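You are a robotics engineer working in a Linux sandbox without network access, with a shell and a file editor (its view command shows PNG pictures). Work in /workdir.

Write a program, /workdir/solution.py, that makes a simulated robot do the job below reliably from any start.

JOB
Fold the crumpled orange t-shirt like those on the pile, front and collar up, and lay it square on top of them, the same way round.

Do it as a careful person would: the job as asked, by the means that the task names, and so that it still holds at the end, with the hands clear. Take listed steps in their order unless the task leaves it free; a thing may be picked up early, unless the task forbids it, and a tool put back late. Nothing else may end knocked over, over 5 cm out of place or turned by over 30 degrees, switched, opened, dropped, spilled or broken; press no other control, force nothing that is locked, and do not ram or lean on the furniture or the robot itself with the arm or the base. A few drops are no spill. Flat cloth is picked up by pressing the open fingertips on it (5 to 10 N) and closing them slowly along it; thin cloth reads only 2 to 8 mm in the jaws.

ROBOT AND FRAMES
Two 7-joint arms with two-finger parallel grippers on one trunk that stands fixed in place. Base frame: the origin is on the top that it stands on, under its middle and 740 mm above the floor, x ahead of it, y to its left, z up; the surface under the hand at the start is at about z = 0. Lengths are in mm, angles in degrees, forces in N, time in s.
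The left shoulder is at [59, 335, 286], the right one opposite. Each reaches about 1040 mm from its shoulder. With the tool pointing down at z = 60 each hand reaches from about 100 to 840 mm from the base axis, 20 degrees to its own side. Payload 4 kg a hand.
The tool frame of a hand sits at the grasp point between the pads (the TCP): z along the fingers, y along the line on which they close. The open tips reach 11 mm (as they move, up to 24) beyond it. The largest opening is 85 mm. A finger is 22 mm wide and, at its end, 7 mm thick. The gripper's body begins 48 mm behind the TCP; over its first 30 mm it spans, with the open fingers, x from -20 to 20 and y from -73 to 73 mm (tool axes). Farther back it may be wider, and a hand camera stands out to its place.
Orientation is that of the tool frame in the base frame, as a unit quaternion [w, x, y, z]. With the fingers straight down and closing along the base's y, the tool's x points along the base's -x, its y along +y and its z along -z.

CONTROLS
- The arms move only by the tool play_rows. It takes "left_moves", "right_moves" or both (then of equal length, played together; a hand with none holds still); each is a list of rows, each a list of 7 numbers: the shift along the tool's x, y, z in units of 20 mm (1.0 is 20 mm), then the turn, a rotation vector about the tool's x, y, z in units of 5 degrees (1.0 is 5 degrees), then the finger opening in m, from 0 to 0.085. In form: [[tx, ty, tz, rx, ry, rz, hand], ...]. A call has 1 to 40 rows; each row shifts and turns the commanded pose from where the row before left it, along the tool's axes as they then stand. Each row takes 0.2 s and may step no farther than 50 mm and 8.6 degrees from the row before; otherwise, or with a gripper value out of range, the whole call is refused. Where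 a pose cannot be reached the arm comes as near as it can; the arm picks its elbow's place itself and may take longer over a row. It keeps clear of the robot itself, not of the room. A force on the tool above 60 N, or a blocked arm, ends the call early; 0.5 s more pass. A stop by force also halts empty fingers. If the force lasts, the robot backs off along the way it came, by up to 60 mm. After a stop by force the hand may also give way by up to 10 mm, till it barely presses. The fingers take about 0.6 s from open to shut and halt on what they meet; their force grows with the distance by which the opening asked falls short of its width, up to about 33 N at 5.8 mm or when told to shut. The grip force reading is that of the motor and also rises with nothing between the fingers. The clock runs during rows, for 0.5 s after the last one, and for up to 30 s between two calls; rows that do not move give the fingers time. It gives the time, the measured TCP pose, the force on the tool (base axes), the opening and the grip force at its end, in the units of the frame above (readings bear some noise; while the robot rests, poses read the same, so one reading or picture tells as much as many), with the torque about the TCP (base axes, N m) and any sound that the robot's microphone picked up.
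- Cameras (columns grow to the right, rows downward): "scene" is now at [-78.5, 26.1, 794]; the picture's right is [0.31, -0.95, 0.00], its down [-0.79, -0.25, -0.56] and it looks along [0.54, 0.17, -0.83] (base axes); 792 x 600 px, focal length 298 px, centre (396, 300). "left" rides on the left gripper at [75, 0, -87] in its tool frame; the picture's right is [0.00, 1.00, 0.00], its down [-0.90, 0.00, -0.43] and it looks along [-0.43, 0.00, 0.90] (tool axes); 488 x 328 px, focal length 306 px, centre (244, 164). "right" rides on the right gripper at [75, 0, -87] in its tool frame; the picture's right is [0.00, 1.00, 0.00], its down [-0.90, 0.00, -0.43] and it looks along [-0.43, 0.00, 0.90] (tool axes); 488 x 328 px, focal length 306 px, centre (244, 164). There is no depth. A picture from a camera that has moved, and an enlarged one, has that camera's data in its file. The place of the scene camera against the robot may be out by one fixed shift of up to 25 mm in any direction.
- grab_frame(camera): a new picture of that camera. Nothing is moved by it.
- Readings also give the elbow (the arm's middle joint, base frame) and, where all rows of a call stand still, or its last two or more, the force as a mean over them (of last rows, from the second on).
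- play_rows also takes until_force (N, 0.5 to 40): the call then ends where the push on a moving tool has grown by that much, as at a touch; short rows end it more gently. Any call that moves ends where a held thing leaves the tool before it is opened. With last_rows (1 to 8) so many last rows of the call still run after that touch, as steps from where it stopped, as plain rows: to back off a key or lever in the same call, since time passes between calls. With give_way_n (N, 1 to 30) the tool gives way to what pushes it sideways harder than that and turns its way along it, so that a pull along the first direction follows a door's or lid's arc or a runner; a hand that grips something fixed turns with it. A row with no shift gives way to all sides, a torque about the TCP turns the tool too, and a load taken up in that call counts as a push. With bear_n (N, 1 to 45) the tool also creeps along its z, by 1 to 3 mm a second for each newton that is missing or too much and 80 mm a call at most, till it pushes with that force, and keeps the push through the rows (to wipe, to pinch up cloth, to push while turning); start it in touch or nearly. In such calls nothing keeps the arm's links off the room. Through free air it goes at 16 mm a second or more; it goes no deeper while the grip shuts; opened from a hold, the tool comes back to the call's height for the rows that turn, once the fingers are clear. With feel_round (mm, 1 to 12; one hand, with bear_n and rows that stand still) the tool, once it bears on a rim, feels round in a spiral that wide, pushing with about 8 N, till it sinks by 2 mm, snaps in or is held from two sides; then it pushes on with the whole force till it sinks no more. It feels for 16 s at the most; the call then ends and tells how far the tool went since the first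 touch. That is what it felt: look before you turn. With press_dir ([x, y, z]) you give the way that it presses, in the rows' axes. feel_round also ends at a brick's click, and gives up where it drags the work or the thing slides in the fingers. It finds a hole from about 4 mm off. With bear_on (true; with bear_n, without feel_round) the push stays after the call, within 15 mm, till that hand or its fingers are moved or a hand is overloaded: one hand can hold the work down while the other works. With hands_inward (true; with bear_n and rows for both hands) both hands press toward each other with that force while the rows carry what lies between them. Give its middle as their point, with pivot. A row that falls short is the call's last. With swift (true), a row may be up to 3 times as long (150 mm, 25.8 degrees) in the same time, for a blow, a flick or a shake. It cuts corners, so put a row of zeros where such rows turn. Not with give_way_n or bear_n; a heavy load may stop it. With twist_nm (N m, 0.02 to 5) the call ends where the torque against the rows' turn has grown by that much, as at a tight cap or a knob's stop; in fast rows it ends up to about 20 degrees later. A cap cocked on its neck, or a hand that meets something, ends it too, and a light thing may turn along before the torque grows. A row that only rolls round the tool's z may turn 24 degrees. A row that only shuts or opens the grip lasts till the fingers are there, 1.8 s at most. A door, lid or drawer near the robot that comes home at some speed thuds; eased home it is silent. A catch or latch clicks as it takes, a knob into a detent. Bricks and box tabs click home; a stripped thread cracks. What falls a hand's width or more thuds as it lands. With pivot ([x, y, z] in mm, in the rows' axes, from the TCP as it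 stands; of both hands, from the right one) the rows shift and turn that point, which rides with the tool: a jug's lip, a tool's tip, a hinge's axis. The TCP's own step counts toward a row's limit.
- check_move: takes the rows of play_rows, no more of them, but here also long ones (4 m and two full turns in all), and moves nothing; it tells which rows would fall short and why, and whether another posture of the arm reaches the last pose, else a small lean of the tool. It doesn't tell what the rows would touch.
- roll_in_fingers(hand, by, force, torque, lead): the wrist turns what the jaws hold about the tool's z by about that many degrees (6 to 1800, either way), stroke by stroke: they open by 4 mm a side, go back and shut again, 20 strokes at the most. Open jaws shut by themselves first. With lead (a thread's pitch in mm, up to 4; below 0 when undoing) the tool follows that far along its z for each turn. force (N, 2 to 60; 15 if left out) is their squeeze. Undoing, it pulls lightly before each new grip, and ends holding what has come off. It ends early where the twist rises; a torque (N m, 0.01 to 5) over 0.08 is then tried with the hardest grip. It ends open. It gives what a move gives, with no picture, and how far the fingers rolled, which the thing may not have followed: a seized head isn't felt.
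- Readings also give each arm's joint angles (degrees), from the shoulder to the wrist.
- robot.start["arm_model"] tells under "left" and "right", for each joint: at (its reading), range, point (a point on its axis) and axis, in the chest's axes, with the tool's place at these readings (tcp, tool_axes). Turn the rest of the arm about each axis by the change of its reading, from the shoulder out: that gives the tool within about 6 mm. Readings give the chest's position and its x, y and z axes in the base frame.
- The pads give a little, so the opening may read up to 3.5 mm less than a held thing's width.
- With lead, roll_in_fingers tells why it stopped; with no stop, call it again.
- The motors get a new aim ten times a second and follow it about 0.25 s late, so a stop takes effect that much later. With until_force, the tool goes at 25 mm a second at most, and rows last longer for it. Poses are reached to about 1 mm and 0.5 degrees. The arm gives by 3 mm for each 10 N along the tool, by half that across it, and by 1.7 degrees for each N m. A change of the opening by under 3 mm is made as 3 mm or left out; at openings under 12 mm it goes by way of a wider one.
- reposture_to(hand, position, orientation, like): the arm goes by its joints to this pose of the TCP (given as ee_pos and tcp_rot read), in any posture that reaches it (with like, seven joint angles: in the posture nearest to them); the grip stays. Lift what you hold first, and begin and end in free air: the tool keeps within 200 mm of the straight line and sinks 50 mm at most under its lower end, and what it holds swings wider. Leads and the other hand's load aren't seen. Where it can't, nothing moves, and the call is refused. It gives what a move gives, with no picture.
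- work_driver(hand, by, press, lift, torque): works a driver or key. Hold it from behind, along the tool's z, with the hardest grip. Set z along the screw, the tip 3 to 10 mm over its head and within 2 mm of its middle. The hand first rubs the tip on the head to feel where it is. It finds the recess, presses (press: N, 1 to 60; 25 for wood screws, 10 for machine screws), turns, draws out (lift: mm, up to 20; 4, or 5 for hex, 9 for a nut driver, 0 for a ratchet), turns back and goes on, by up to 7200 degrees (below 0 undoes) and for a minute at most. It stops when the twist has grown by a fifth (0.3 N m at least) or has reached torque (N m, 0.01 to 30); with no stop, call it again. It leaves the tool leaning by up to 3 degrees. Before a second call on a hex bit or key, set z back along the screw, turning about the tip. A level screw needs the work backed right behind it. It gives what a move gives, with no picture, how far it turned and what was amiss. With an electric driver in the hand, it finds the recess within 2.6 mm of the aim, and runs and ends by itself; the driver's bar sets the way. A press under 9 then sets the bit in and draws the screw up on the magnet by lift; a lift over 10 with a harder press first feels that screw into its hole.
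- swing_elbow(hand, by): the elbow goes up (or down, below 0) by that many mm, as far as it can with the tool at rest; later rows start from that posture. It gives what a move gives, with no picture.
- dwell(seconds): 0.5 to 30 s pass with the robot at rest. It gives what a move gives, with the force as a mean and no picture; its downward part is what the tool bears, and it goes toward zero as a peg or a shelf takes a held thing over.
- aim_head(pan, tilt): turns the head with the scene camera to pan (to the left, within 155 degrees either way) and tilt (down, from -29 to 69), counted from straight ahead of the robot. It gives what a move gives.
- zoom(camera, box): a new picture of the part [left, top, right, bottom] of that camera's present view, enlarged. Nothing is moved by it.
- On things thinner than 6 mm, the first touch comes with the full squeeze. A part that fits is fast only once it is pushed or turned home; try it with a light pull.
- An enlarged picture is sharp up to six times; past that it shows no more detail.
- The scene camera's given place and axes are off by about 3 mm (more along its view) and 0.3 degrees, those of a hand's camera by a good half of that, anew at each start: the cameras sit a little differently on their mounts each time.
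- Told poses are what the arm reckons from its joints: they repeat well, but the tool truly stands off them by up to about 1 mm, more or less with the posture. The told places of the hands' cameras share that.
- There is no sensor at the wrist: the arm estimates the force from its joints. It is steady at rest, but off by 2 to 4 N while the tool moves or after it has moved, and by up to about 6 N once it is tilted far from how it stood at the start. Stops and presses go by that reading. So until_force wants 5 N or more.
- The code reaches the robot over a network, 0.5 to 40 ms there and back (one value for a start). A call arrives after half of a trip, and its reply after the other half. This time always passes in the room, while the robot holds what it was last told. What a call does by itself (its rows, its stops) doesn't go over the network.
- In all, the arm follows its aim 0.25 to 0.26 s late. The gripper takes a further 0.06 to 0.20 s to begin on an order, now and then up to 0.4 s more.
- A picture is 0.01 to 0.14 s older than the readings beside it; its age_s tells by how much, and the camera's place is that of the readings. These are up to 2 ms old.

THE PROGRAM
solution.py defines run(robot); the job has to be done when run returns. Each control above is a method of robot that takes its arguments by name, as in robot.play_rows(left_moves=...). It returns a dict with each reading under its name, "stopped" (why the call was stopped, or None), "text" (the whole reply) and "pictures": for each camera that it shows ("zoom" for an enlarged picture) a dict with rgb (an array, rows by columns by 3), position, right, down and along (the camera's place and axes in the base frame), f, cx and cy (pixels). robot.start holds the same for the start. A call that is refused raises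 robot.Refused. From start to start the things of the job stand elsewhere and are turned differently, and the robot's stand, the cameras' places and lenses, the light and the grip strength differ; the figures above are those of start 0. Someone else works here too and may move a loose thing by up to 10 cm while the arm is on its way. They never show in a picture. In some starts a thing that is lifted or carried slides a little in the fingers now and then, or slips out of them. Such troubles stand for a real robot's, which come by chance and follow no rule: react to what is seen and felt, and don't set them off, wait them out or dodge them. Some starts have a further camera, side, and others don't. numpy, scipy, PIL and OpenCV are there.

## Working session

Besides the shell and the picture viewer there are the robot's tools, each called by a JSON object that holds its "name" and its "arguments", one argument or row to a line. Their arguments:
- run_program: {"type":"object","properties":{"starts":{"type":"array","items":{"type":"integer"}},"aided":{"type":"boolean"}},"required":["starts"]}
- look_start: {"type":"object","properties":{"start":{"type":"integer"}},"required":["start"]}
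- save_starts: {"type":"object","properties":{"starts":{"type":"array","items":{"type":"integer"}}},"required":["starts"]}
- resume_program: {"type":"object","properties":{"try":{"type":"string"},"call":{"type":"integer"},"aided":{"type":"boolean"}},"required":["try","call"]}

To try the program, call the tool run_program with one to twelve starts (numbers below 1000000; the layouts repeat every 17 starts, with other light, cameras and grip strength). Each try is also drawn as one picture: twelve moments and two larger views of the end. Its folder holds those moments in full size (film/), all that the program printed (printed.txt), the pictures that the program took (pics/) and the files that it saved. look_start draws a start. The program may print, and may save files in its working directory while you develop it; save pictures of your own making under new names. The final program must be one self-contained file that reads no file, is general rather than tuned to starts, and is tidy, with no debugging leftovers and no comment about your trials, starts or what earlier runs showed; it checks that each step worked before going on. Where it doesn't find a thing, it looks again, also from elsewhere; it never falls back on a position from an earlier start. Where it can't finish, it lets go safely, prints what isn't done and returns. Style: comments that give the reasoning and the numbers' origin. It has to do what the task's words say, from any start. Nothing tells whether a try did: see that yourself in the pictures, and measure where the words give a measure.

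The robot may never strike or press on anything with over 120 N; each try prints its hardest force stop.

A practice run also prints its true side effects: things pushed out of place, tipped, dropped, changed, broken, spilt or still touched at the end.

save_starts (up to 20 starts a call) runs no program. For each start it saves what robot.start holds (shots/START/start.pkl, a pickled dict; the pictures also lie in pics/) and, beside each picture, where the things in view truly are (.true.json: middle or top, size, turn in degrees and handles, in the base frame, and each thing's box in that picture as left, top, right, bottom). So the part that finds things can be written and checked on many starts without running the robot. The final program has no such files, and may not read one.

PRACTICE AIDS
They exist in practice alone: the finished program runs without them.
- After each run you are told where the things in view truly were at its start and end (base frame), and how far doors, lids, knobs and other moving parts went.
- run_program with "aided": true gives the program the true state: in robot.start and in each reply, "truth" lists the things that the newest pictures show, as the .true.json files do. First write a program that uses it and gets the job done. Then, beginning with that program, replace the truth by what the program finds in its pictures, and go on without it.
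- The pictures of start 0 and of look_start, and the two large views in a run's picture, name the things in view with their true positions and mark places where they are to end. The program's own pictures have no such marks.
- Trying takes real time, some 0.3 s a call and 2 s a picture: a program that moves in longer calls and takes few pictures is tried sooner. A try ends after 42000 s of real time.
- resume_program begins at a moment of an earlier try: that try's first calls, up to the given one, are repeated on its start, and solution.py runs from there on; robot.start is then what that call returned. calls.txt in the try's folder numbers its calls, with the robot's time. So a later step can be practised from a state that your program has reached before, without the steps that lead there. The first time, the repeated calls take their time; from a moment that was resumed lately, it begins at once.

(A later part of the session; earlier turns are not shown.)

```bash
cd /workdir/dev; cat dbg.py; cat t8.py t8all.sh; cat fake.py; cat why.py; cat sum.sh; cat build.sh; cat sub.py; nproc
```

```text
# ---- dev only
import builtins, time, pickle, zlib, base64, inspect
_log = open('log.txt', 'w'); _t0 = time.time(); _c = [time.process_time(), 0]
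def print(*a, **k): builtins.print(*a, file=_log, flush=True)
np.set_printoptions(precision=0, suppress=True, linewidth=200)
class Spy:
    def __init__(s, r): s.r = r; s.start = r.start; s.Refused = r.Refused; s.last = {}
    def __getattr__(s, n):
        def f(**k):
            cpu = time.process_time() - _c[0]; r = getattr(s.r, n)(**k); _c[1] += 1
            if n in ('grab_frame', 'zoom'):
                T = r.get('truth', []) or []
                t = [t for t in T if t['name'] == 'small t-shirt']
                print(f"#{_c[1]} pic {k['camera']} cpu{cpu:.1f}", *([] if not t else ['own', np.array(t[0]['own_corners'], int).tolist(), 'neck', t[0]['neck'], 'open', t[0]['lies_open'], 'top', t[0]['top_z']]))
                for t in T:
                    key = t['name'] + str(t['centre'][2] > 20)
                    if t['name'] != 'small t-shirt' and (key not in s.last or length(np.subtract(s.last[key], t['centre'])) > 2):
                        s.last[key] = t['centre']; print('   thing', {a: b for a, b in t.items() if a != 'box'})
            elif 't' in r:
                rows = len(k.get('left_moves') or k.get('right_moves') or [])
                who = [x.function for x in inspect.stack(0)[1:6] if x.function not in ('play', 'move', 'travel', '<lambda>')][0]
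                print(f"#{_c[1]} [{time.time()-_t0:.0f}s t={r['t']} cpu{cpu:.1f}] {who}{rows} {(r['stopped'] or '')[:120]}", ' | '.join(
                    f"{[round(x) for x in r[h+'_ee_pos']]} F{[round(x) for x in r[h+'_contact_force']]} o{r[h+'_opening']} g{round(r[h+'_finger_force'])} q{[round(x) for x in r.get(h+'_joint angles',[])]}" for h in HANDS).replace(', ', ','))
            _c[0] = time.process_time()
            return r
        return f
def _dump(job):
    R = job.room
    d = dict(job={k: v for k, v in vars(job).items() if k not in ('hands', 'room', 'pile', 'layout')}, pile=vars(job.pile), pose=job.hands.arms.pose,
             layout={k: v for k, v in vars(job.layout).items() if k not in ('room', 'pile')}, room={k: getattr(R, k) for k in ('corners', 'walls', 'things', 'blind')})
    open(f'state_{_c[1]}.txt', 'w').write(base64.b64encode(zlib.compress(pickle.dumps(d))).decode())
def _restore(job, text):
    d = pickle.loads(zlib.decompress(base64.b64decode(text))); vars(job).update(d['job'])
    R = job.room = job.hands.room = object.__new__(Room); vars(R).update(d['room']); R.top = filled(R.corners); R.to_edge = distance_to(~R.top) - distance_to(R.top)
    R.outlines = [cv2.convexHull(o.astype(np.float32))[:, 0].astype(float) for o in outlines(R.things, 2500)]
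    R.to_things = distance_to(np.any([R.blind] + [filled(o) for o in R.outlines], 0)); job.hands.arms.walls = R.walls
    job.pile = Pile(**d['pile']); L = job.layout = object.__new__(Layout); vars(L).update(d['layout'], room=R, pile=job.pile)
_step = Job.step
CAP = 520
class Capped(Exception): pass
def _logged_step(job):
    if job.hands.arms.reading['t'] - _T0[0] > CAP: raise Capped
    if not job.layout: job.survey()
    _dump(job); print(f'== step after call {_c[1]}', 'things', [(o.mean(0), round(area(o) / 100)) for o in job.room.outlines], job.done[-3:]); return _step(job)
Job.step = _logged_step
_survey = Job.survey; _T0 = [0]
def _logged_survey(job):
    if 'STATE' in globals(): _c[1] = STATE_CALL; _T0[0] = job.hands.arms.reading['t']; return _restore(job, STATE)
    _survey(job); print('pile', vars(job.pile))
Job.survey = _logged_survey
_layout = Layout.__init__
def _logged_layout(L, *a):
    _layout(L, *a); print('layout', {k: v for k, v in vars(L).items() if k not in ('room', 'pile')})
Layout.__init__ = _logged_layout
_do = Job.do
def _logged_do(self, name, shirt, options, shape, *a, **k):
    print(f"-- do ['{name}'] t={self.hands.arms.reading['t']} rating", round(min(rate(self.room, o)[0] for o, _ in options), 1))
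    r = _do(self, name, shirt, options, shape, *a, **k)
    if not r: print('   (too hard)')
    return r
Job.do = _logged_do
def _tell(cls, name):
    f = getattr(cls, name)
    def g(self, *a, **k):
        r = f(self, *a, **k); print('  ', name, vars(r) if isinstance(r, Pile) else np.round(r, 1) if isinstance(r, float) else [np.round(x) for x in r] if isinstance(r, tuple) else r, *(['print'] if getattr(self, 'shows_print', 0) else [])); return r
    g.__wrapped__ = f; setattr(cls, name, g)
for _n in ('hem', 'fit', 'squared'): _tell(Shirt, _n)
_tell(Layout, 'handy'); _tell(Job, 'neat'); _tell(Job, 'find_pile'); _tell(Hands, 'height_at'); _tell(Job, 'restore_pile')
_aim = Hands.aim
def _logged_aim(self, hand, grip, shirt):
    g = _aim(self, hand, grip, shirt); print('   aim', hand, g, 'moved', round(dot(g[:2] - grip[:2], inward_of(grip)[0]))); return g
Hands.aim = _logged_aim
_find = Hands.find_shirt
def _logged_find(self, points, height=4):
    n = _c[1]; s = _find(self, points, height)
    open(f'shirt_{_c[1]}.txt', 'w').write(' '.join(f'{x:.0f}' for x in s.outline[::2].ravel()))
    if height > 20 or (s.shows_print and area(s.outline) < 50000 and s.squared.__wrapped__(s, 0)[2] < 25):
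        for h in HANDS:
            v = self.view(h); sl = (at(s.outline, height) - v.eye) @ v.axes.T; uv = v.centre + v.focal * sl[:, :2] / sl[:, 2:]
            b = np.clip(np.r_[uv.min(0) - 25, uv.max(0) + 25], 0, (488, 328, 488, 328))
            if b[2] - b[0] > 40 and b[3] - b[1] > 40: self.robot.zoom(camera=h, box=[int(x) for x in b])
    return s
Hands.find_shirt = _logged_find
_run = run
def run(robot):
    try: _run(Spy(robot))
    except Capped: print('capped')
    except Exception:
        import traceback; print(traceback.format_exc()); raise
"""whole program on a kinematic robot with scripted silhouettes"""
from off import *
from fake import Fake
import time, inspect, os
from why import why
S, g = build('[a-i]'); np.set_printoptions(precision=0, suppress=True, linewidth=250)
k = int(sys.argv[1]); faceup = len(sys.argv) > 2
fr = {0: (655, 484, 46), 14: (619, 448, 46), 2: (129, -555, -89), 9: (79, -505, -89)}[k]
V = sweep_views(S, f'../runs/018_start{k}'); R = S.Room(V)
W = dict(pile=np.array(fr, float), shirt=S.Shirt(V, R, 20).outline, pr=None, z=4)
PR = np.array([(-35, -90), (35, -90), (0, -10)], float)
def hook(pic):
    im = np.full((328, 488, 3), (150, 140, 125), 'u1')
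    rays = S.at(np.moveaxis(np.indices((328, 488))[::-1], 0, -1) - (243.5, 163.5), 306) @ np.array([pic['right'], pic['down'], pic['along']])
    def draw(poly, z, c):
        xy = pic['position'][:2] - rays[..., :2] * (pic['position'][2] - z) / np.minimum(rays[..., 2:], -1)
        im[S.look_up(S.filled(poly), xy)] = c
    if k in (2, 9): draw(max(R.outlines, key=S.area), 20, (110, 130, 145))
    draw(S.to_world(W['pile'], S.box(92, -110, 110)), 38, (50, 90, 50)); draw(S.to_world(W['pile'], PR), 42, (200, 200, 200))
    draw(W['shirt'], W['z'], (170, 110, 40))
    if W['pr'] is not None: draw(W['pr'], W['z'], (200, 200, 200))
    return im
robot = Fake(k, R.walls); robot.hook = hook
sweep = S.Hands.sweep
def sw(self): sweep(self); return V
S.Hands.sweep = sw
FULL = np.r_[S.HALF_OUTLINE, S.HALF_OUTLINE[-2:0:-1] * (-1, 1)]
do = S.Job.do; rate = g['rate']; plan = S.Arms.plan; worst = []
def pl(self, *a, **kw):
    r = plan(self, *a, **kw); worst.append(round(float(r[1]), 1))
    if r[1] > float(os.environ.get('WHY', 999)) and (len(worst) < 2 or abs(worst[-2] - worst[-1]) > 1): print('   WHY', inspect.stack()[2].function, worst[-1], why(S, {h: r[0].get(h, self.pose[h]) for h in S.HANDS}, self.walls))
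    return r
S.Arms.plan = pl
def notes():
    N = robot.notes; out = ''
    if N:
        for i, n in ((1, 'wall'), (2, 'arm'), (3, 'lim')): m = min(N, key=lambda x: x[i]); out += f' {n} {m[i]:.0f}({m[0]}{m[4] if i == 3 else ""})'
        out += f' err {max(n[5] for n in N):.0f} repost {robot.repost}'
    N.clear(); robot.repost = 0; return out
def pf(job, name, shirt, options, shape, *a, **kw):
    global faceup
    L = job.layout; t = robot.r['t']; c = time.process_time(); print('   look', worst, notes()); worst.clear()
    rs = [rate(job.room, o)[0] for o, _ in options]
    ok = do(job, name, shirt, options, shape, *a, **kw)
    print(name, ok, 'rating', round(min(rs), 1), 'plans', worst, 't', t, '->', robot.r['t'], 'cpu', round(time.process_time() - c, 1), notes()); worst.clear()
    if not ok: return ok
    W['pr'] = None
    if name in ('heap', 'tip'):
        n = 290 if name == 'heap' else 470
        W['shirt'] = S.to_world(job.frame, np.array([(0, -20), (70, 120), (80, n - 70), (-50, n), (-80, n - 150), (-50, 80)]))
    elif name == 'spread':
        W['shirt'] = S.to_world(L.spread, np.array([(-205, -15), (0, 50), (205, -15), (110, 220), (135, 250), (110, 330), (10, 290), (-170, 130)] if kw['span'] == 380 else [(-235, -10), (235, -10), (230, 60), (160, 70), (160, 325), (-160, 320), (-160, 70), (-230, 60)]))
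    elif name in ('hem', 'turn'):
        st = options[0][0]; new = L.flat
        if name == 'turn':
            hh = min(S.HANDS, key=lambda h: S.to_local(W['f'], st[h][0][:2])[1]); new = S.sideways(L.spread, np.sign(S.to_local(L.spread, st[hh][-1][:2])[0]))
        if 'f' in W and S.to_local(W['f'], st['left'][0][:2])[0] * S.to_local(new, st['left'][-1][:2])[0] < 0: faceup = not faceup
        W['shirt'] = S.to_world(new, FULL); W['f'] = new
        if faceup: W['pr'] = S.to_world(new, PR + (0, 330))
    elif name == 'side':
        loc = S.to_local(job.frame, S.border(W['shirt'], 5)); s = 1 if loc[:, 0].max() > 120 else -1; loc[:, 0] = s * np.minimum(s * loc[:, 0], 92); W['shirt'] = S.to_world(job.frame, loc)
    elif name == 'tow': W['shirt'] = W['shirt'] + (options[0][0]['left'][1] - options[0][0]['left'][0])[:2]
    elif name == 'half': W['shirt'] = S.to_world(job.frame, S.box(92, 0, 215)); W['pr'] = S.to_world(S.moved(job.frame, 0, 108, 180), PR); W['z'] = 8
    elif name == 'stack':
        W['shirt'] = S.to_world(W['pile'], S.box(94, -112, 112)); W['pr'] = S.to_world(W['pile'], PR); W['z'] = 50
    return ok
S.Job.do = pf
push = S.Hands.push
def pu(self, pile, shift):
    push(self, pile, shift); print('push', shift, worst, robot.r['t'], notes()); worst.clear(); d = S.turned(shift, W['pile'][2]); W['pile'][:2] += d
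    if W['z'] > 30: W['shirt'] = W['shirt'] + d; W['pr'] = W['pr'] + d
S.Hands.push = pu
lay = S.Layout.__init__
def ly(L, *a): lay(L, *a); print(vars(L.pile), {k: v for k, v in vars(L).items() if k not in ('room', 'pile')})
S.Layout.__init__ = ly
g['STEPS'] = int(os.environ.get('N', 14)); mp = S.Room.measure_pile; ims = []
def m2(self, view, near, top):
    r = mp(self, view, near, top)
    if r is None and os.environ.get('PIC'): ims.append((view.colour * (.4 + .6 * view.valid[..., None])).astype('u1')[..., ::-1]); print(view.eye, top); mont(ims, 'm.png', 3, 488, 328)
    return r
S.Room.measure_pile = m2
S.run(robot); print('end', robot.r['t'], time.process_time(), W['pile'], notes())
(for a in "0 u" "2 u" "9 u" "14"; do python3 t8.py $a > /tmp/t8_${a% *}.txt 2>&1 & done; wait); for k in 0 2 9 14; do echo "## $k"; sed 's/np.float64//g; s/array//g' /tmp/t8_$k.txt | cut -c1-260; done
"""kinematic stand-in for the robot, with the least-norm IK that the simulator uses"""
import numpy as np, pickle, inspect
from scipy.spatial.transform import Rotation as Rot
from kin import Arm
H = ('left', 'right')
def seg(a, b, n): return np.linspace(a, b, n)
class Fake:
    class Refused(Exception): pass
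    def __init__(s, k, walls=()):
        s.start = pickle.load(open(f'/workdir/shots/{k}/start.pkl', 'rb')); s.r = {a: b for a, b in s.start.items() if a not in ('pictures', 'arm_model')}; s.hook = None
        s.A = {h: Arm(s.start, h) for h in H}; s.q = {h: np.array(s.start[h + '_joint angles'], float) for h in H}; s.walls = walls; s.notes = []; s.repost = 0; s.P = {}
        for h in H: s.put(h, *s.get(h))
    def get(s, h):
        q = s.r[h + '_tcp_rot']; return np.array(s.r[h + '_ee_pos'], float), Rot.from_quat([*q[1:], q[0]])
    def put(s, h, p, R):
        s.q[h], e, a, P = s.A[h].ik(p, R.as_matrix(), s.q[h], it=4, pull=0)
        if e > 3: s.q[h], e, a, P = s.A[h].ik(p, R.as_matrix(), s.q[h], it=20, pull=0)
        z = R.as_matrix()[:, 2]; w = p - 310 * z
        s.P[h] = np.r_[seg(P[1], P[3], 6)[2:], seg(P[3], w, 5)[1:], seg(w, p - 95 * z, 4)[1:]]
        q = R.as_quat(); s.r = dict(s.r); s.r[h + '_ee_pos'] = p.tolist(); s.r[h + '_tcp_rot'] = [q[3], *q[:3]]
        s.r[h + '_joint angles'] = s.q[h].tolist(); s.r[h + '_elbow'] = P[3].tolist(); return e
    def play_rows(s, **k):
        n = len(k.get('left_moves') or k['right_moves']); assert n <= 40; wall = arm = lim = 999; err = 0
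        for i in range(n):
            for h in H:
                if h + '_moves' not in k: continue
                r = np.array(k[h + '_moves'][i]); p, R = s.get(h)
                if np.linalg.norm(r[:3]) * 20 > 50 or np.linalg.norm(r[3:6]) * 5 > 8.6: raise s.Refused(f'row too long {r}')
                err = max(err, s.put(h, p + R.apply(r[:3] * 20), R * Rot.from_rotvec(r[3:6] * 5, degrees=True))); s.r[h + '_opening'] = max(r[6] * 1000, 2.); s.r[h + '_finger_force'] = 33.
                L = s.A[h].lim; m = np.minimum(s.q[h] - L[:, 0], L[:, 1] - s.q[h])
                if m.min() < lim: lim, which = m.min(), f'{h[0]}{m.argmin() + 1}'
                for nrm, off in s.walls: wall = min(wall, off - (s.P[h][:, :2] @ nrm).max() - 48)
            arm = min(arm, np.linalg.norm(s.P['left'][:, None] - s.P['right'], axis=-1).min() - 92)
            if 'until_force' in k and n > 12 and len(k) == 2 and p[2] < 66: s.r['stopped'] = 'touch'; break
        else: s.r['stopped'] = None
        who = [x.function for x in inspect.stack(0)[1:8] if x.function not in ('play', 'move', 'travel', '<lambda>')][0]
        s.notes.append((who, wall, arm, lim, which, err)); s.r['t'] = round(s.r['t'] + n * .2 + .5, 1); return s.r
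    def reposture_to(s, hand, position, orientation, like):
        s.q[hand] = np.array(like); s.put(hand, np.array(position), Rot.from_quat([*orientation[1:], orientation[0]])); s.r['t'] += 3; s.repost += 1
        assert abs(s.q[hand] - like).max() < 6, (s.q[hand], like); return s.r
    def dwell(s, seconds): s.r = dict(s.r); s.r['t'] += seconds; return s.r
    def grab_frame(s, camera):
        p, R = s.get(camera); M = R.as_matrix()
        pic = dict(position=p + M @ [75, 0, -87], right=M[:, 1], down=M @ [-.9017, 0, -.4323], along=M @ [-.4323, 0, .9017], f=306., cx=244., cy=164., rgb=np.zeros((328, 488, 3), 'u1'))
        if s.hook: pic['rgb'] = s.hook(pic)
        return dict(s.r, pictures={camera: pic})
import numpy as np
def why(S, tracks, walls):
    out = []
    B = {h: S.strain_of(h, np.atleast_2d(t), walls) for h, t in tracks.items()}
    for h, t in tracks.items():
        t = np.atleast_2d(t); i = B[h][1].argmax(); p = t[i]
        balls, s0, (fore, bends) = S.posture(h, p); x, y, z = S.tool_axes(p); line = balls[4] - S.SHOULDER[h]
        roll = np.degrees(np.arctan2(fore @ y, fore @ x))
        wall = min([(off - balls[:, :2] @ n - S.BALLS - S.STRAY).min() for n, off in walls] + [999])
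        out.append(f"{h} row {i}/{len(t)} {p} strain {B[h][1][i]:.1f} (joints {s0:.1f}) reach {S.length(line):.0f} radius {S.length(line[:2]):.0f} bends {bends} roll {roll:.0f} up {z[2]-fore[2]:.2f} wall {wall:.0f}")
    if len(tracks) == 2:
        c = S.crowding(B['left'][0], B['right'][0]); out.append(f'crowd {c.max():.1f} at {c.argmax()}')
    return '\n      '.join(out)
#!/bin/bash
for d in /workdir/runs/$1_start*; do echo "#### $d"; grep -v -E "^#|^   (aim|thing)|^== step" $d/log.txt | sed 's/np.float64//g; s/array//g' | cut -c1-${2:-170} | uniq -c | sed 's/^ *1 //'; tail -1 $d/log.txt | cut -c1-60; done
#!/bin/bash
# build.sh [try call [patch.py]]
cd /workdir; cat dev/src/*_*.py > solution.py
[ -n "$3" ] && cat $3 >> solution.py
cat dev/dbg.py >> solution.py
[ -n "$2" ] && echo "STATE_CALL = $2; STATE = '$(cat runs/$1/state_$2.txt)'" >> solution.py
python3 -m py_compile solution.py && wc -l solution.py
def sub(f, *pairs):
    f = '/workdir/dev/' + f; s = open(f).read()
    for a, b in zip(pairs[::2], pairs[1::2]):
        assert s.count(a) == 1, (f, a, s.count(a)); s = s.replace(a, b)
    open(f, 'w').write(s)
def cut(f, a, b, new):
    f = '/workdir/dev/' + f; s = open(f).read(); assert s.count(a) == 1, (f, a, s.count(a))
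    i = s.index(a); j = s.index(b, i + 1) if b else len(s); open(f, 'w').write(s[:i] + new + s[j:])
2
```

```bash
cd /workdir/dev; (time WHY=8 bash t8all.sh) 2>&1 | cut -c1-240
```

```text
## 0
{'frame': ([656., 484.,  46.]), 'size': ([195., 231.]), 'top': (35.0)} {'shift': ([0., 0.]), 'side': 1, 'flat': ([245.,  26., 324.]), 'drags': {'left': ([336., 565., 194.]), 'right': ([189.,  19., 306.])}, 'spread': ([175., 306., 250.]), 's
   look [0.2, 3.8, 4.5, 4.5, 4.5, 4.5, 4.5, 4.5, 4.5, 4.5, 4.5, 4.5, 4.5, 4.5, 4.5, 4.5, 4.5, 4.5, 4.5, 4.5, 2.4, 3.4, 3.4, 1.5, 0.0, 0.0, 0.0]  wall 89(sweep) arm 166(look_at) lim 11(sweepr6) err 0 repost 11
heap True rating 0.4 plans [0.0, 0.1, 0.2] t 65.2 -> 83.4 cpu 0.4  wall 178(approach) arm 176(approach) lim 15(carryl6) err 0 repost 0
   look [0.0]  wall 154(look_at) arm 139(look_at) lim 33(look_atl6) err 0 repost 1
tip True rating 0.4 plans [0.0, 0.6, 0.2] t 89.5 -> 106.9 cpu 0.3  wall 162(approach) arm 142(approach) lim 13(carryl6) err 0 repost 1
   look [0.0]  wall 172(look_at) arm 117(look_at) lim 31(look_atl6) err 0 repost 0
spread True rating 0.4 plans [0.0, 0.0, 0.4] t 109.0 -> 124.2 cpu 0.5  wall 155(release) arm 136(approach) lim 9(releasel4) err 0 repost 0
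   look [0.0]  wall 76(look_at) arm 142(look_at) lim 17(look_atl4) err 0 repost 0
spread True rating 1.0 plans [0.0, 0.1, 0.3] t 126.7 -> 144.0 cpu 0.5  wall 80(approach) arm 183(release) lim 8(pinchl4) err 0 repost 0
   look [0.0]  wall 76(look_at) arm 165(look_at) lim 18(look_atl4) err 0 repost 0
hem False rating 25.4 plans [] t 146.7 -> 146.7 cpu 0.0 
   look [] 
hem False rating 25.4 plans [] t 146.7 -> 146.7 cpu 0.0 
   look [] 
hem True rating 1.8 plans [0.0, 0.5, 0.9] t 146.7 -> 166.3 cpu 0.4  wall 104(approach) arm 104(lead) lim 10(leadl4) err 0 repost 1
   look [0.2]  wall 202(look_at) arm 78(look_at) lim 19(look_atl6) err 0 repost 1
hem True rating 2.0 plans [1.0, 0.5, 0.9] t 172.6 -> 201.8 cpu 0.6  wall 195(carry) arm 27(carry) lim 9(leadl4) err 0 repost 2
   look [0.2]  wall 208(look_at) arm 71(look_at) lim 18(look_atl6) err 0 repost 4
side True rating 0.0 plans [0.0, 0.0] t 217.1 -> 232.2 cpu 0.3  wall 191(approach) arm 175(approach) lim 22(approachl6) err 0 repost 1
   look [0.0]  wall 175(look_at) arm 164(look_at) lim 24(look_atl6) err 0 repost 0
side True rating 0.9 plans [0.0, 0.2] t 234.5 -> 249.0 cpu 0.3  wall 176(approach) arm 121(approach) lim 13(leadl4) err 0 repost 1
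   look [0.0]  wall 195(look_at) arm 123(look_at) lim 19(look_atl6) err 0 repost 0
tow True rating 3.5 plans [2.2, 1.1] t 251.3 -> 262.6 cpu 0.2  wall 184(approach) arm 78(pinch) lim 9(releaser4) err 0 repost 0
   look [5.5, 0.3]  wall 192(look_at) arm 54(look_at) lim 17(look_atl6) err 0 repost 0
half True rating 3.6 plans [2.5, 0.3] t 265.7 -> 281.4 cpu 0.3  wall 198(lead) arm 43(approach) lim 0(leadl7) err 0 repost 1
   look [0.2, 0.0]  wall 187(look_at) arm 45(look_at) lim 13(look_atr6) err 0 repost 2
   WHY approach 20.8 left row 25/34 [254. -24. 163.  -7.   8. -22.  58.] strain 0.6 (joints 0.4) reach 331 radius 277 bends [  9. 129.  20.] roll 36 up -0.17 wall 183
      right row 28/34 [259. -74. 168. -29. -45.  24.  56.] strain 3.9 (joints 3.9) reach 455 radius 446 bends [ 37. 105.  81.] roll -28 up 0.16 wall 659
      crowd 45.7 at 20
stack True rating 11.5 plans [20.8, 1.2, 0.7, 0.1, 0.1] t 292.4 -> 315.1 cpu 0.5  wall 172(lead) arm 80(approach) lim 3(pinchr4) err 0 repost 1
end 320.4 21.556649987 [655. 484.  46.]  wall 183(look_at) arm 164(look_at) lim 21(look_atl6) err 0 repost 1
## 2
{'frame': ([ 131., -553.,  -89.]), 'size': ([196., 232.]), 'top': (33.90317590935367)} {'shift': ([  0., 120.]), 'side': -1, 'flat': ([434., 110., 156.]), 'drags': {'left': ([434., 110., 184.]), 'right': ([ 455., -429.,   10.])}, 'spread': 
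   look [0.3, 3.8, 4.5, 4.5, 4.5, 4.5, 4.5, 4.5, 4.5, 4.5, 4.5, 4.5, 4.5, 4.5, 4.5, 4.5, 4.5, 4.5, 4.5, 4.5, 2.4, 3.4, 3.4, 1.0, 0.0, 0.1, 0.2]  wall 102(sweep) arm 183(look_at) lim 9(feelr4) err 0 repost 7
heap True rating 0.5 plans [0.0, 1.1, 0.1] t 50.2 -> 72.4 cpu 0.4  wall 121(approach) arm 150(approach) lim 11(pinchr4) err 0 repost 1
   look [0.3]  wall 117(look_at) arm 224(look_at) lim 20(look_atr6) err 0 repost 0
tip True rating 0.2 plans [0.2, 1.3, 0.1] t 75.3 -> 90.3 cpu 0.2  wall 116(approach) arm 228(approach) lim 10(carryr6) err 0 repost 0
   look [0.3]  wall 117(look_at) arm 229(look_at) lim 21(look_atr6) err 0 repost 0
spread True rating 2.3 plans [0.0, 0.8, 1.5] t 93.2 -> 114.0 cpu 0.5  wall 59(carry) arm 225(release) lim 8(releaser4) err 0 repost 1
   look [0.5]  wall 161(look_at) arm 189(look_at) lim 15(look_atr4) err 0 repost 0
spread True rating 2.4 plans [3.3, 1.0, 0.8] t 116.5 -> 144.8 cpu 0.7  wall 49(stretch) arm 28(carry) lim 3(releaser4) err 0 repost 1
   look [0.1]  wall 58(look_at) arm 146(look_at) lim 13(look_atr4) err 0 repost 3
hem True rating 0.8 plans [0.0, 1.3, 0.9] t 157.7 -> 182.5 cpu 0.5  wall 39(release) arm 50(carry) lim 14(carryr6) err 0 repost 2
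   look [0.3]  wall 43(look_at) arm 171(look_at) lim 16(look_atr6) err 0 repost 0
hem True rating 3.5 plans [3.9, 4.1, 1.0] t 185.2 -> 208.8 cpu 0.5  wall 71(approach) arm 13(carry) lim 10(carryr6) err 0 repost 1
   WHY look_at 33.7 left row 5/15 [ 333.   68.  281. -139.    4.   -8.   49.] strain 0.5 (joints 0.5) reach 461 radius 330 bends [  4. 104.  64.] roll -100 up -0.68 wall 285
      right row 0/15 [552.  65. 105. -21.  17.  -1.  21.] strain 0.1 (joints 0.0) reach 580 radius 564 bends [44. 77. 49.] roll -77 up -0.44 wall 45
      crowd 180.4 at 7
   WHY look_at 60.5 left row 6/11 [ 247.  -67.  537. -110.   21.  -25.   85.] strain 2.4 (joints 2.4) reach 590 radius 276 bends [-3. 74. 79.] roll -37 up -1.17 wall 369
      right row 6/11 [390. -88. 330.  -9.  13.  -0.  85.] strain 0.2 (joints 0.2) reach 502 radius 353 bends [ 6. 95. 69.] roll -55 up -0.78 wall 196
      crowd 251.8 at 4
   look [33.7, 3.3, 60.5, 3.9]  wall 119(look_at) arm 53(look_at) lim 10(look_atl6) err 0 repost 2
side True rating 2.7 plans [0.4, 1.9] t 221.0 -> 231.9 cpu 0.3  wall 177(approach) arm 82(pinch) lim 7(leadr4) err 0 repost 0
   look [0.0, 0.0]  wall 204(look_at) arm 209(look_at) lim 14(look_atr6) err 0 repost 1
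side True rating 0.3 plans [0.2, 0.1] t 239.3 -> 253.8 cpu 0.3  wall 49(pinch) arm 199(pinch) lim 17(releaser4) err 0 repost 1
   look [0.0]  wall 127(look_at) arm 139(look_at) lim 24(look_atr4) err 0 repost 0
half True rating 1.5 plans [0.8, 0.1] t 256.3 -> 271.4 cpu 0.3  wall 110(release) arm 35(pinch) lim 11(pinchr4) err 0 repost 1
push [  0. 120.] [0.0, 0.4, 0.1] 291.9  wall 127(look_at) arm 33(look_at) lim 7(pushr4) err 0 repost 2
   look [0.3]  wall 205(look_at) arm 169(look_at) lim 12(look_atr6) err 0 repost 0
stack True rating 2.8 plans [2.8, 0.7, 0.2, 0.3] t 294.2 -> 319.5 cpu 0.5  wall 59(lead) arm 40(carry) lim 14(approachr6) err 0 repost 2
push [   0. -124.] [0.0, 0.0, 0.0] 337.6  wall 84(approach) arm 120(look_at) lim 24(look_atr6) err 0 repost 2
end 339.7 25.482222889 [ 125. -555.  -89.]  wall 221(look_at) arm 154(look_at) lim 17(look_atr6) err 0 repost 0
## 9
{'frame': ([  82., -501.,  -89.]), 'size': ([196., 234.]), 'top': (31.628540659256778)} {'shift': ([  0., 200.]), 'side': -1, 'flat': ([364., 145., 170.]), 'drags': {'left': ([406.,  96., 184.]), 'right': ([ 441., -429.,   10.])}, 'spread':
   look [0.3, 3.8, 4.5, 4.5, 4.5, 4.5, 4.5, 4.5, 4.5, 4.5, 4.5, 4.5, 4.5, 4.5, 4.5, 4.5, 4.5, 4.5, 4.5, 4.5, 2.4, 3.4, 3.4, 1.4, 0.5, 0.0, 0.0]  wall 96(look_at) arm 142(look_at) lim 11(sweepr6) err 0 repost 7
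heap True rating 0.6 plans [0.7, 0.9, 0.1] t 50.6 -> 69.6 cpu 0.3  wall 114(approach) arm 121(approach) lim 13(carryr6) err 0 repost 0
   look [0.1]  wall 118(look_at) arm 269(look_at) lim 26(look_atl6) err 0 repost 2
tip True rating 0.2 plans [0.1, 1.1, 0.1] t 78.5 -> 93.5 cpu 0.3  wall 114(release) arm 243(carry) lim 10(carryr6) err 0 repost 0
   look [0.1]  wall 118(look_at) arm 251(look_at) lim 26(look_atl6) err 0 repost 0
spread True rating 3.4 plans [0.0, 3.5, 1.0] t 96.4 -> 112.0 cpu 0.6  wall 50(lead) arm 49(carry) lim 12(carryl6) err 0 repost 0
   look [-0.3]  wall 95(look_at) arm 95(look_at) lim 18(look_atl6) err 0 repost 1
   WHY approach 30.9 left row 31/37 [ 119. -245.  135. -213.   -8.  -30.   43.] strain 15.7 (joints 14.7) reach 443 radius 423 bends [ 30. 107.  21.] roll -176 up -0.12 wall 399
      right row 18/37 [512. -66. 205. 140.  28.  27.  60.] strain 20.3 (joints 20.3) reach 372 radius 328 bends [ 16. 121.  15.] roll 177 up -0.05 wall 84
      crowd 1.0 at 36
   WHY approach 79.1 left row 53/59 [ 119. -245.  135. -213.   -8.  -30.   43.] strain 14.5 (joints 13.4) reach 443 radius 423 bends [ 30. 107.  21.] roll -176 up -0.12 wall 399
      right row 35/59 [461.   7.  98. 167.  38. -42.  39.] strain 3.8 (joints 3.8) reach 582 radius 582 bends [59. 76. 82.] roll 75 up 0.16 wall 151
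      crowd 195.9 at 40
spread True rating 14.4 plans [7.7, 7.7, 30.9, 7.7, 7.7, 7.7, 7.7, 7.7, 79.1, 1.9, -0.1] t 117.7 -> 146.2 cpu 0.9  wall 32(stretch) arm 54(pinch) lim 0(carryl7) err 0 repost 2
   look [-2.5]  wall 62(look_at) arm 116(look_at) lim 0(look_atl7) err 137 repost 2
hem True rating 2.5 plans [0.0, 1.6, 0.5] t 156.3 -> 175.5 cpu 0.4  wall 49(release) arm 40(carry) lim 8(releasel4) err 0 repost 1
   look [0.0]  wall 53(look_at) arm 95(look_at) lim 15(look_atr6) err 0 repost 0
hem True rating 3.4 plans [1.9, 3.1, 0.7] t 178.2 -> 204.8 cpu 0.5  wall 76(approach) arm -49(lead) lim 1(carryr6) err 0 repost 2
   look [0.1]  wall 87(look_at) arm 51(look_at) lim 13(look_atl4) err 0 repost 2
side True rating 3.9 plans [0.4, 1.9] t 213.5 -> 227.6 cpu 0.3  wall 105(approach) arm 40(pinch) lim 7(pinchl4) err 0 repost 1
   look [0.0]  wall 69(look_at) arm 141(look_at) lim 18(look_atr6) err 0 repost 0
side True rating 0.3 plans [0.5, 0.0] t 229.9 -> 244.6 cpu 0.3  wall 38(pinch) arm 137(approach) lim 20(approachr6) err 0 repost 1
   look [0.0]  wall 101(look_at) arm 118(look_at) lim 24(look_atr6) err 0 repost 0
half True rating 0.8 plans [0.8, 0.1] t 246.9 -> 262.0 cpu 0.3  wall 76(release) arm 32(approach) lim 16(releasel4) err 0 repost 1
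Trying again: the pile cannot be pushed from there
Trying again: the pile cannot be pushed from there
Trying again: the pile cannot be pushed from there
   look [0.0, 0.3, 0.0, 0.8, 0.9, 0.0, 0.9, 0.9, 0.0, 0.9]  wall 96(look_at) arm 46(look_at) lim 15(look_atl6) err 0 repost 2
heap True rating 0.1 plans [1.1, 0.0, 0.1] t 292.9 -> 319.9 cpu 0.3  wall 71(approach) arm 251(carry) lim 14(carryr6) err 0 repost 2
   look [0.0]  wall 68(look_at) arm 470(look_at) lim 18(look_atr6) err 0 repost 1
tip True rating 0.2 plans [0.2, 1.1, 0.1] t 325.4 -> 342.6 cpu 0.3  wall 69(approach) arm 254(carry) lim 10(carryr6) err 0 repost 1
Not done: the shirt does not lie folded and square on the pile.
end 342.6 24.989067771 [  79. -505.  -89.] 
## 14
{'frame': ([619., 448.,  46.]), 'size': ([194., 230.]), 'top': (35.0)} {'shift': ([0., 0.]), 'side': 1, 'flat': ([245.,   5., 326.]), 'drags': {'left': ([266., 530., 204.]), 'right': ([154., -16., 306.])}, 'spread': ([175., 299., 240.]), 's
   look [0.1, 3.8, 4.5, 4.5, 4.5, 4.5, 4.5, 4.5, 4.5, 4.5, 4.5, 4.5, 4.5, 4.5, 4.5, 4.5, 4.5, 4.5, 4.5, 4.5, 2.4, 3.4, 3.4, 1.5, 0.0, 0.0, 0.0]  wall 89(sweep) arm 175(look_at) lim 11(sweepr6) err 0 repost 11
heap True rating 0.4 plans [0.0, 0.3, 0.2] t 65.2 -> 83.4 cpu 0.3  wall 152(release) arm 145(approach) lim 13(carryl6) err 0 repost 0
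   look [0.0]  wall 164(look_at) arm 102(look_at) lim 19(look_atl6) err 0 repost 0
tip True rating 0.4 plans [0.0, 0.7, 0.2] t 86.5 -> 100.9 cpu 0.3  wall 152(release) arm 115(approach) lim 13(carryl6) err 0 repost 0
   look [0.0]  wall 165(look_at) arm 106(look_at) lim 19(look_atl6) err 0 repost 0
spread True rating 0.6 plans [0.0, 0.1, 0.6] t 103.2 -> 118.8 cpu 0.6  wall 152(pinch) arm 120(release) lim 6(releasel4) err 0 repost 0
   look [0.0]  wall 131(look_at) arm 115(look_at) lim 15(look_atl4) err 0 repost 0
spread True rating 0.8 plans [0.0, 0.1, 0.2] t 121.3 -> 141.6 cpu 0.5  wall 134(approach) arm 167(release) lim 10(pinchl4) err 0 repost 1
   look [0.0]  wall 131(look_at) arm 133(look_at) lim 21(look_atl6) err 0 repost 0
hem False rating 21.8 plans [] t 144.3 -> 144.3 cpu 0.0 
   look [] 
hem False rating 21.8 plans [] t 144.3 -> 144.3 cpu 0.0 
   look [] 
hem True rating 2.1 plans [0.0, 0.8, 0.5] t 144.3 -> 164.1 cpu 0.4  wall 140(approach) arm 74(lead) lim 8(leadl4) err 0 repost 1
   look [0.2]  wall 199(look_at) arm 77(look_at) lim 18(look_atl6) err 0 repost 1
side True rating 0.0 plans [0.0, 0.0] t 170.4 -> 182.5 cpu 0.3  wall 207(approach) arm 179(approach) lim 21(approachl6) err 0 repost 0
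   look [0.0]  wall 171(look_at) arm 221(look_at) lim 26(look_atl6) err 0 repost 0
side True rating 1.0 plans [0.0, 0.4] t 184.6 -> 196.1 cpu 0.3  wall 171(approach) arm 151(approach) lim 9(pinchl4) err 0 repost 0
   look [0.0]  wall 191(look_at) arm 188(look_at) lim 20(look_atl6) err 0 repost 1
tow True rating 2.8 plans [1.7, 0.8] t 201.2 -> 222.1 cpu 0.3  wall 185(approach) arm 23(release) lim 17(approachr4) err 0 repost 2
   WHY look_at 26.3 left row 10/21 [ 268.   62.  319. -142.    3.   -5.   85.] strain 2.1 (joints 1.4) reach 467 radius 307 bends [  0. 103.  72.] roll -92 up -0.78 wall 147
      right row 14/21 [279.  51. 503.  23.   7.  30.  85.] strain 2.3 (joints 2.3) reach 570 radius 285 bends [-3. 79. 76.] roll -28 up -1.09 wall 520
      crowd 106.6 at 11
   look [0.8, 26.3, 3.0]  wall 172(look_at) arm 39(look_at) lim 7(look_atl6) err 0 repost 1
half True rating 2.7 plans [1.2, 0.5] t 232.1 -> 245.2 cpu 0.3  wall 187(approach) arm 76(pinch) lim 9(leadl4) err 0 repost 0
   look [2.9, 0.0]  wall 193(look_at) arm 38(look_at) lim 12(look_atr6) err 0 repost 2
   WHY approach 18.3 left row 20/32 [317. -23. 190.  -8.  16. -17.  61.] strain 0.1 (joints 0.0) reach 370 radius 307 bends [ 10. 122.  26.] roll 58 up -0.25 wall 184
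      right row 25/32 [280. -73. 185. -35. -54.  20.  58.] strain 4.8 (joints 4.8) reach 511 radius 505 bends [44. 93. 93.] roll -39 up 0.19 wall 670
      crowd 90.3 at 17
stack True rating 5.4 plans [18.3, 1.0, 0.5, 0.3, 0.7] t 257.6 -> 280.1 cpu 0.5  wall 140(lead) arm 62(approach) lim 3(pinchr4) err 0 repost 1
end 288.8 19.612353188 [619. 448.  46.]  wall 159(look_at) arm 122(look_at) lim 12(look_atl6) err 0 repost 2

real	0m46.806s
user	1m28.168s
sys	0m3.748s
```

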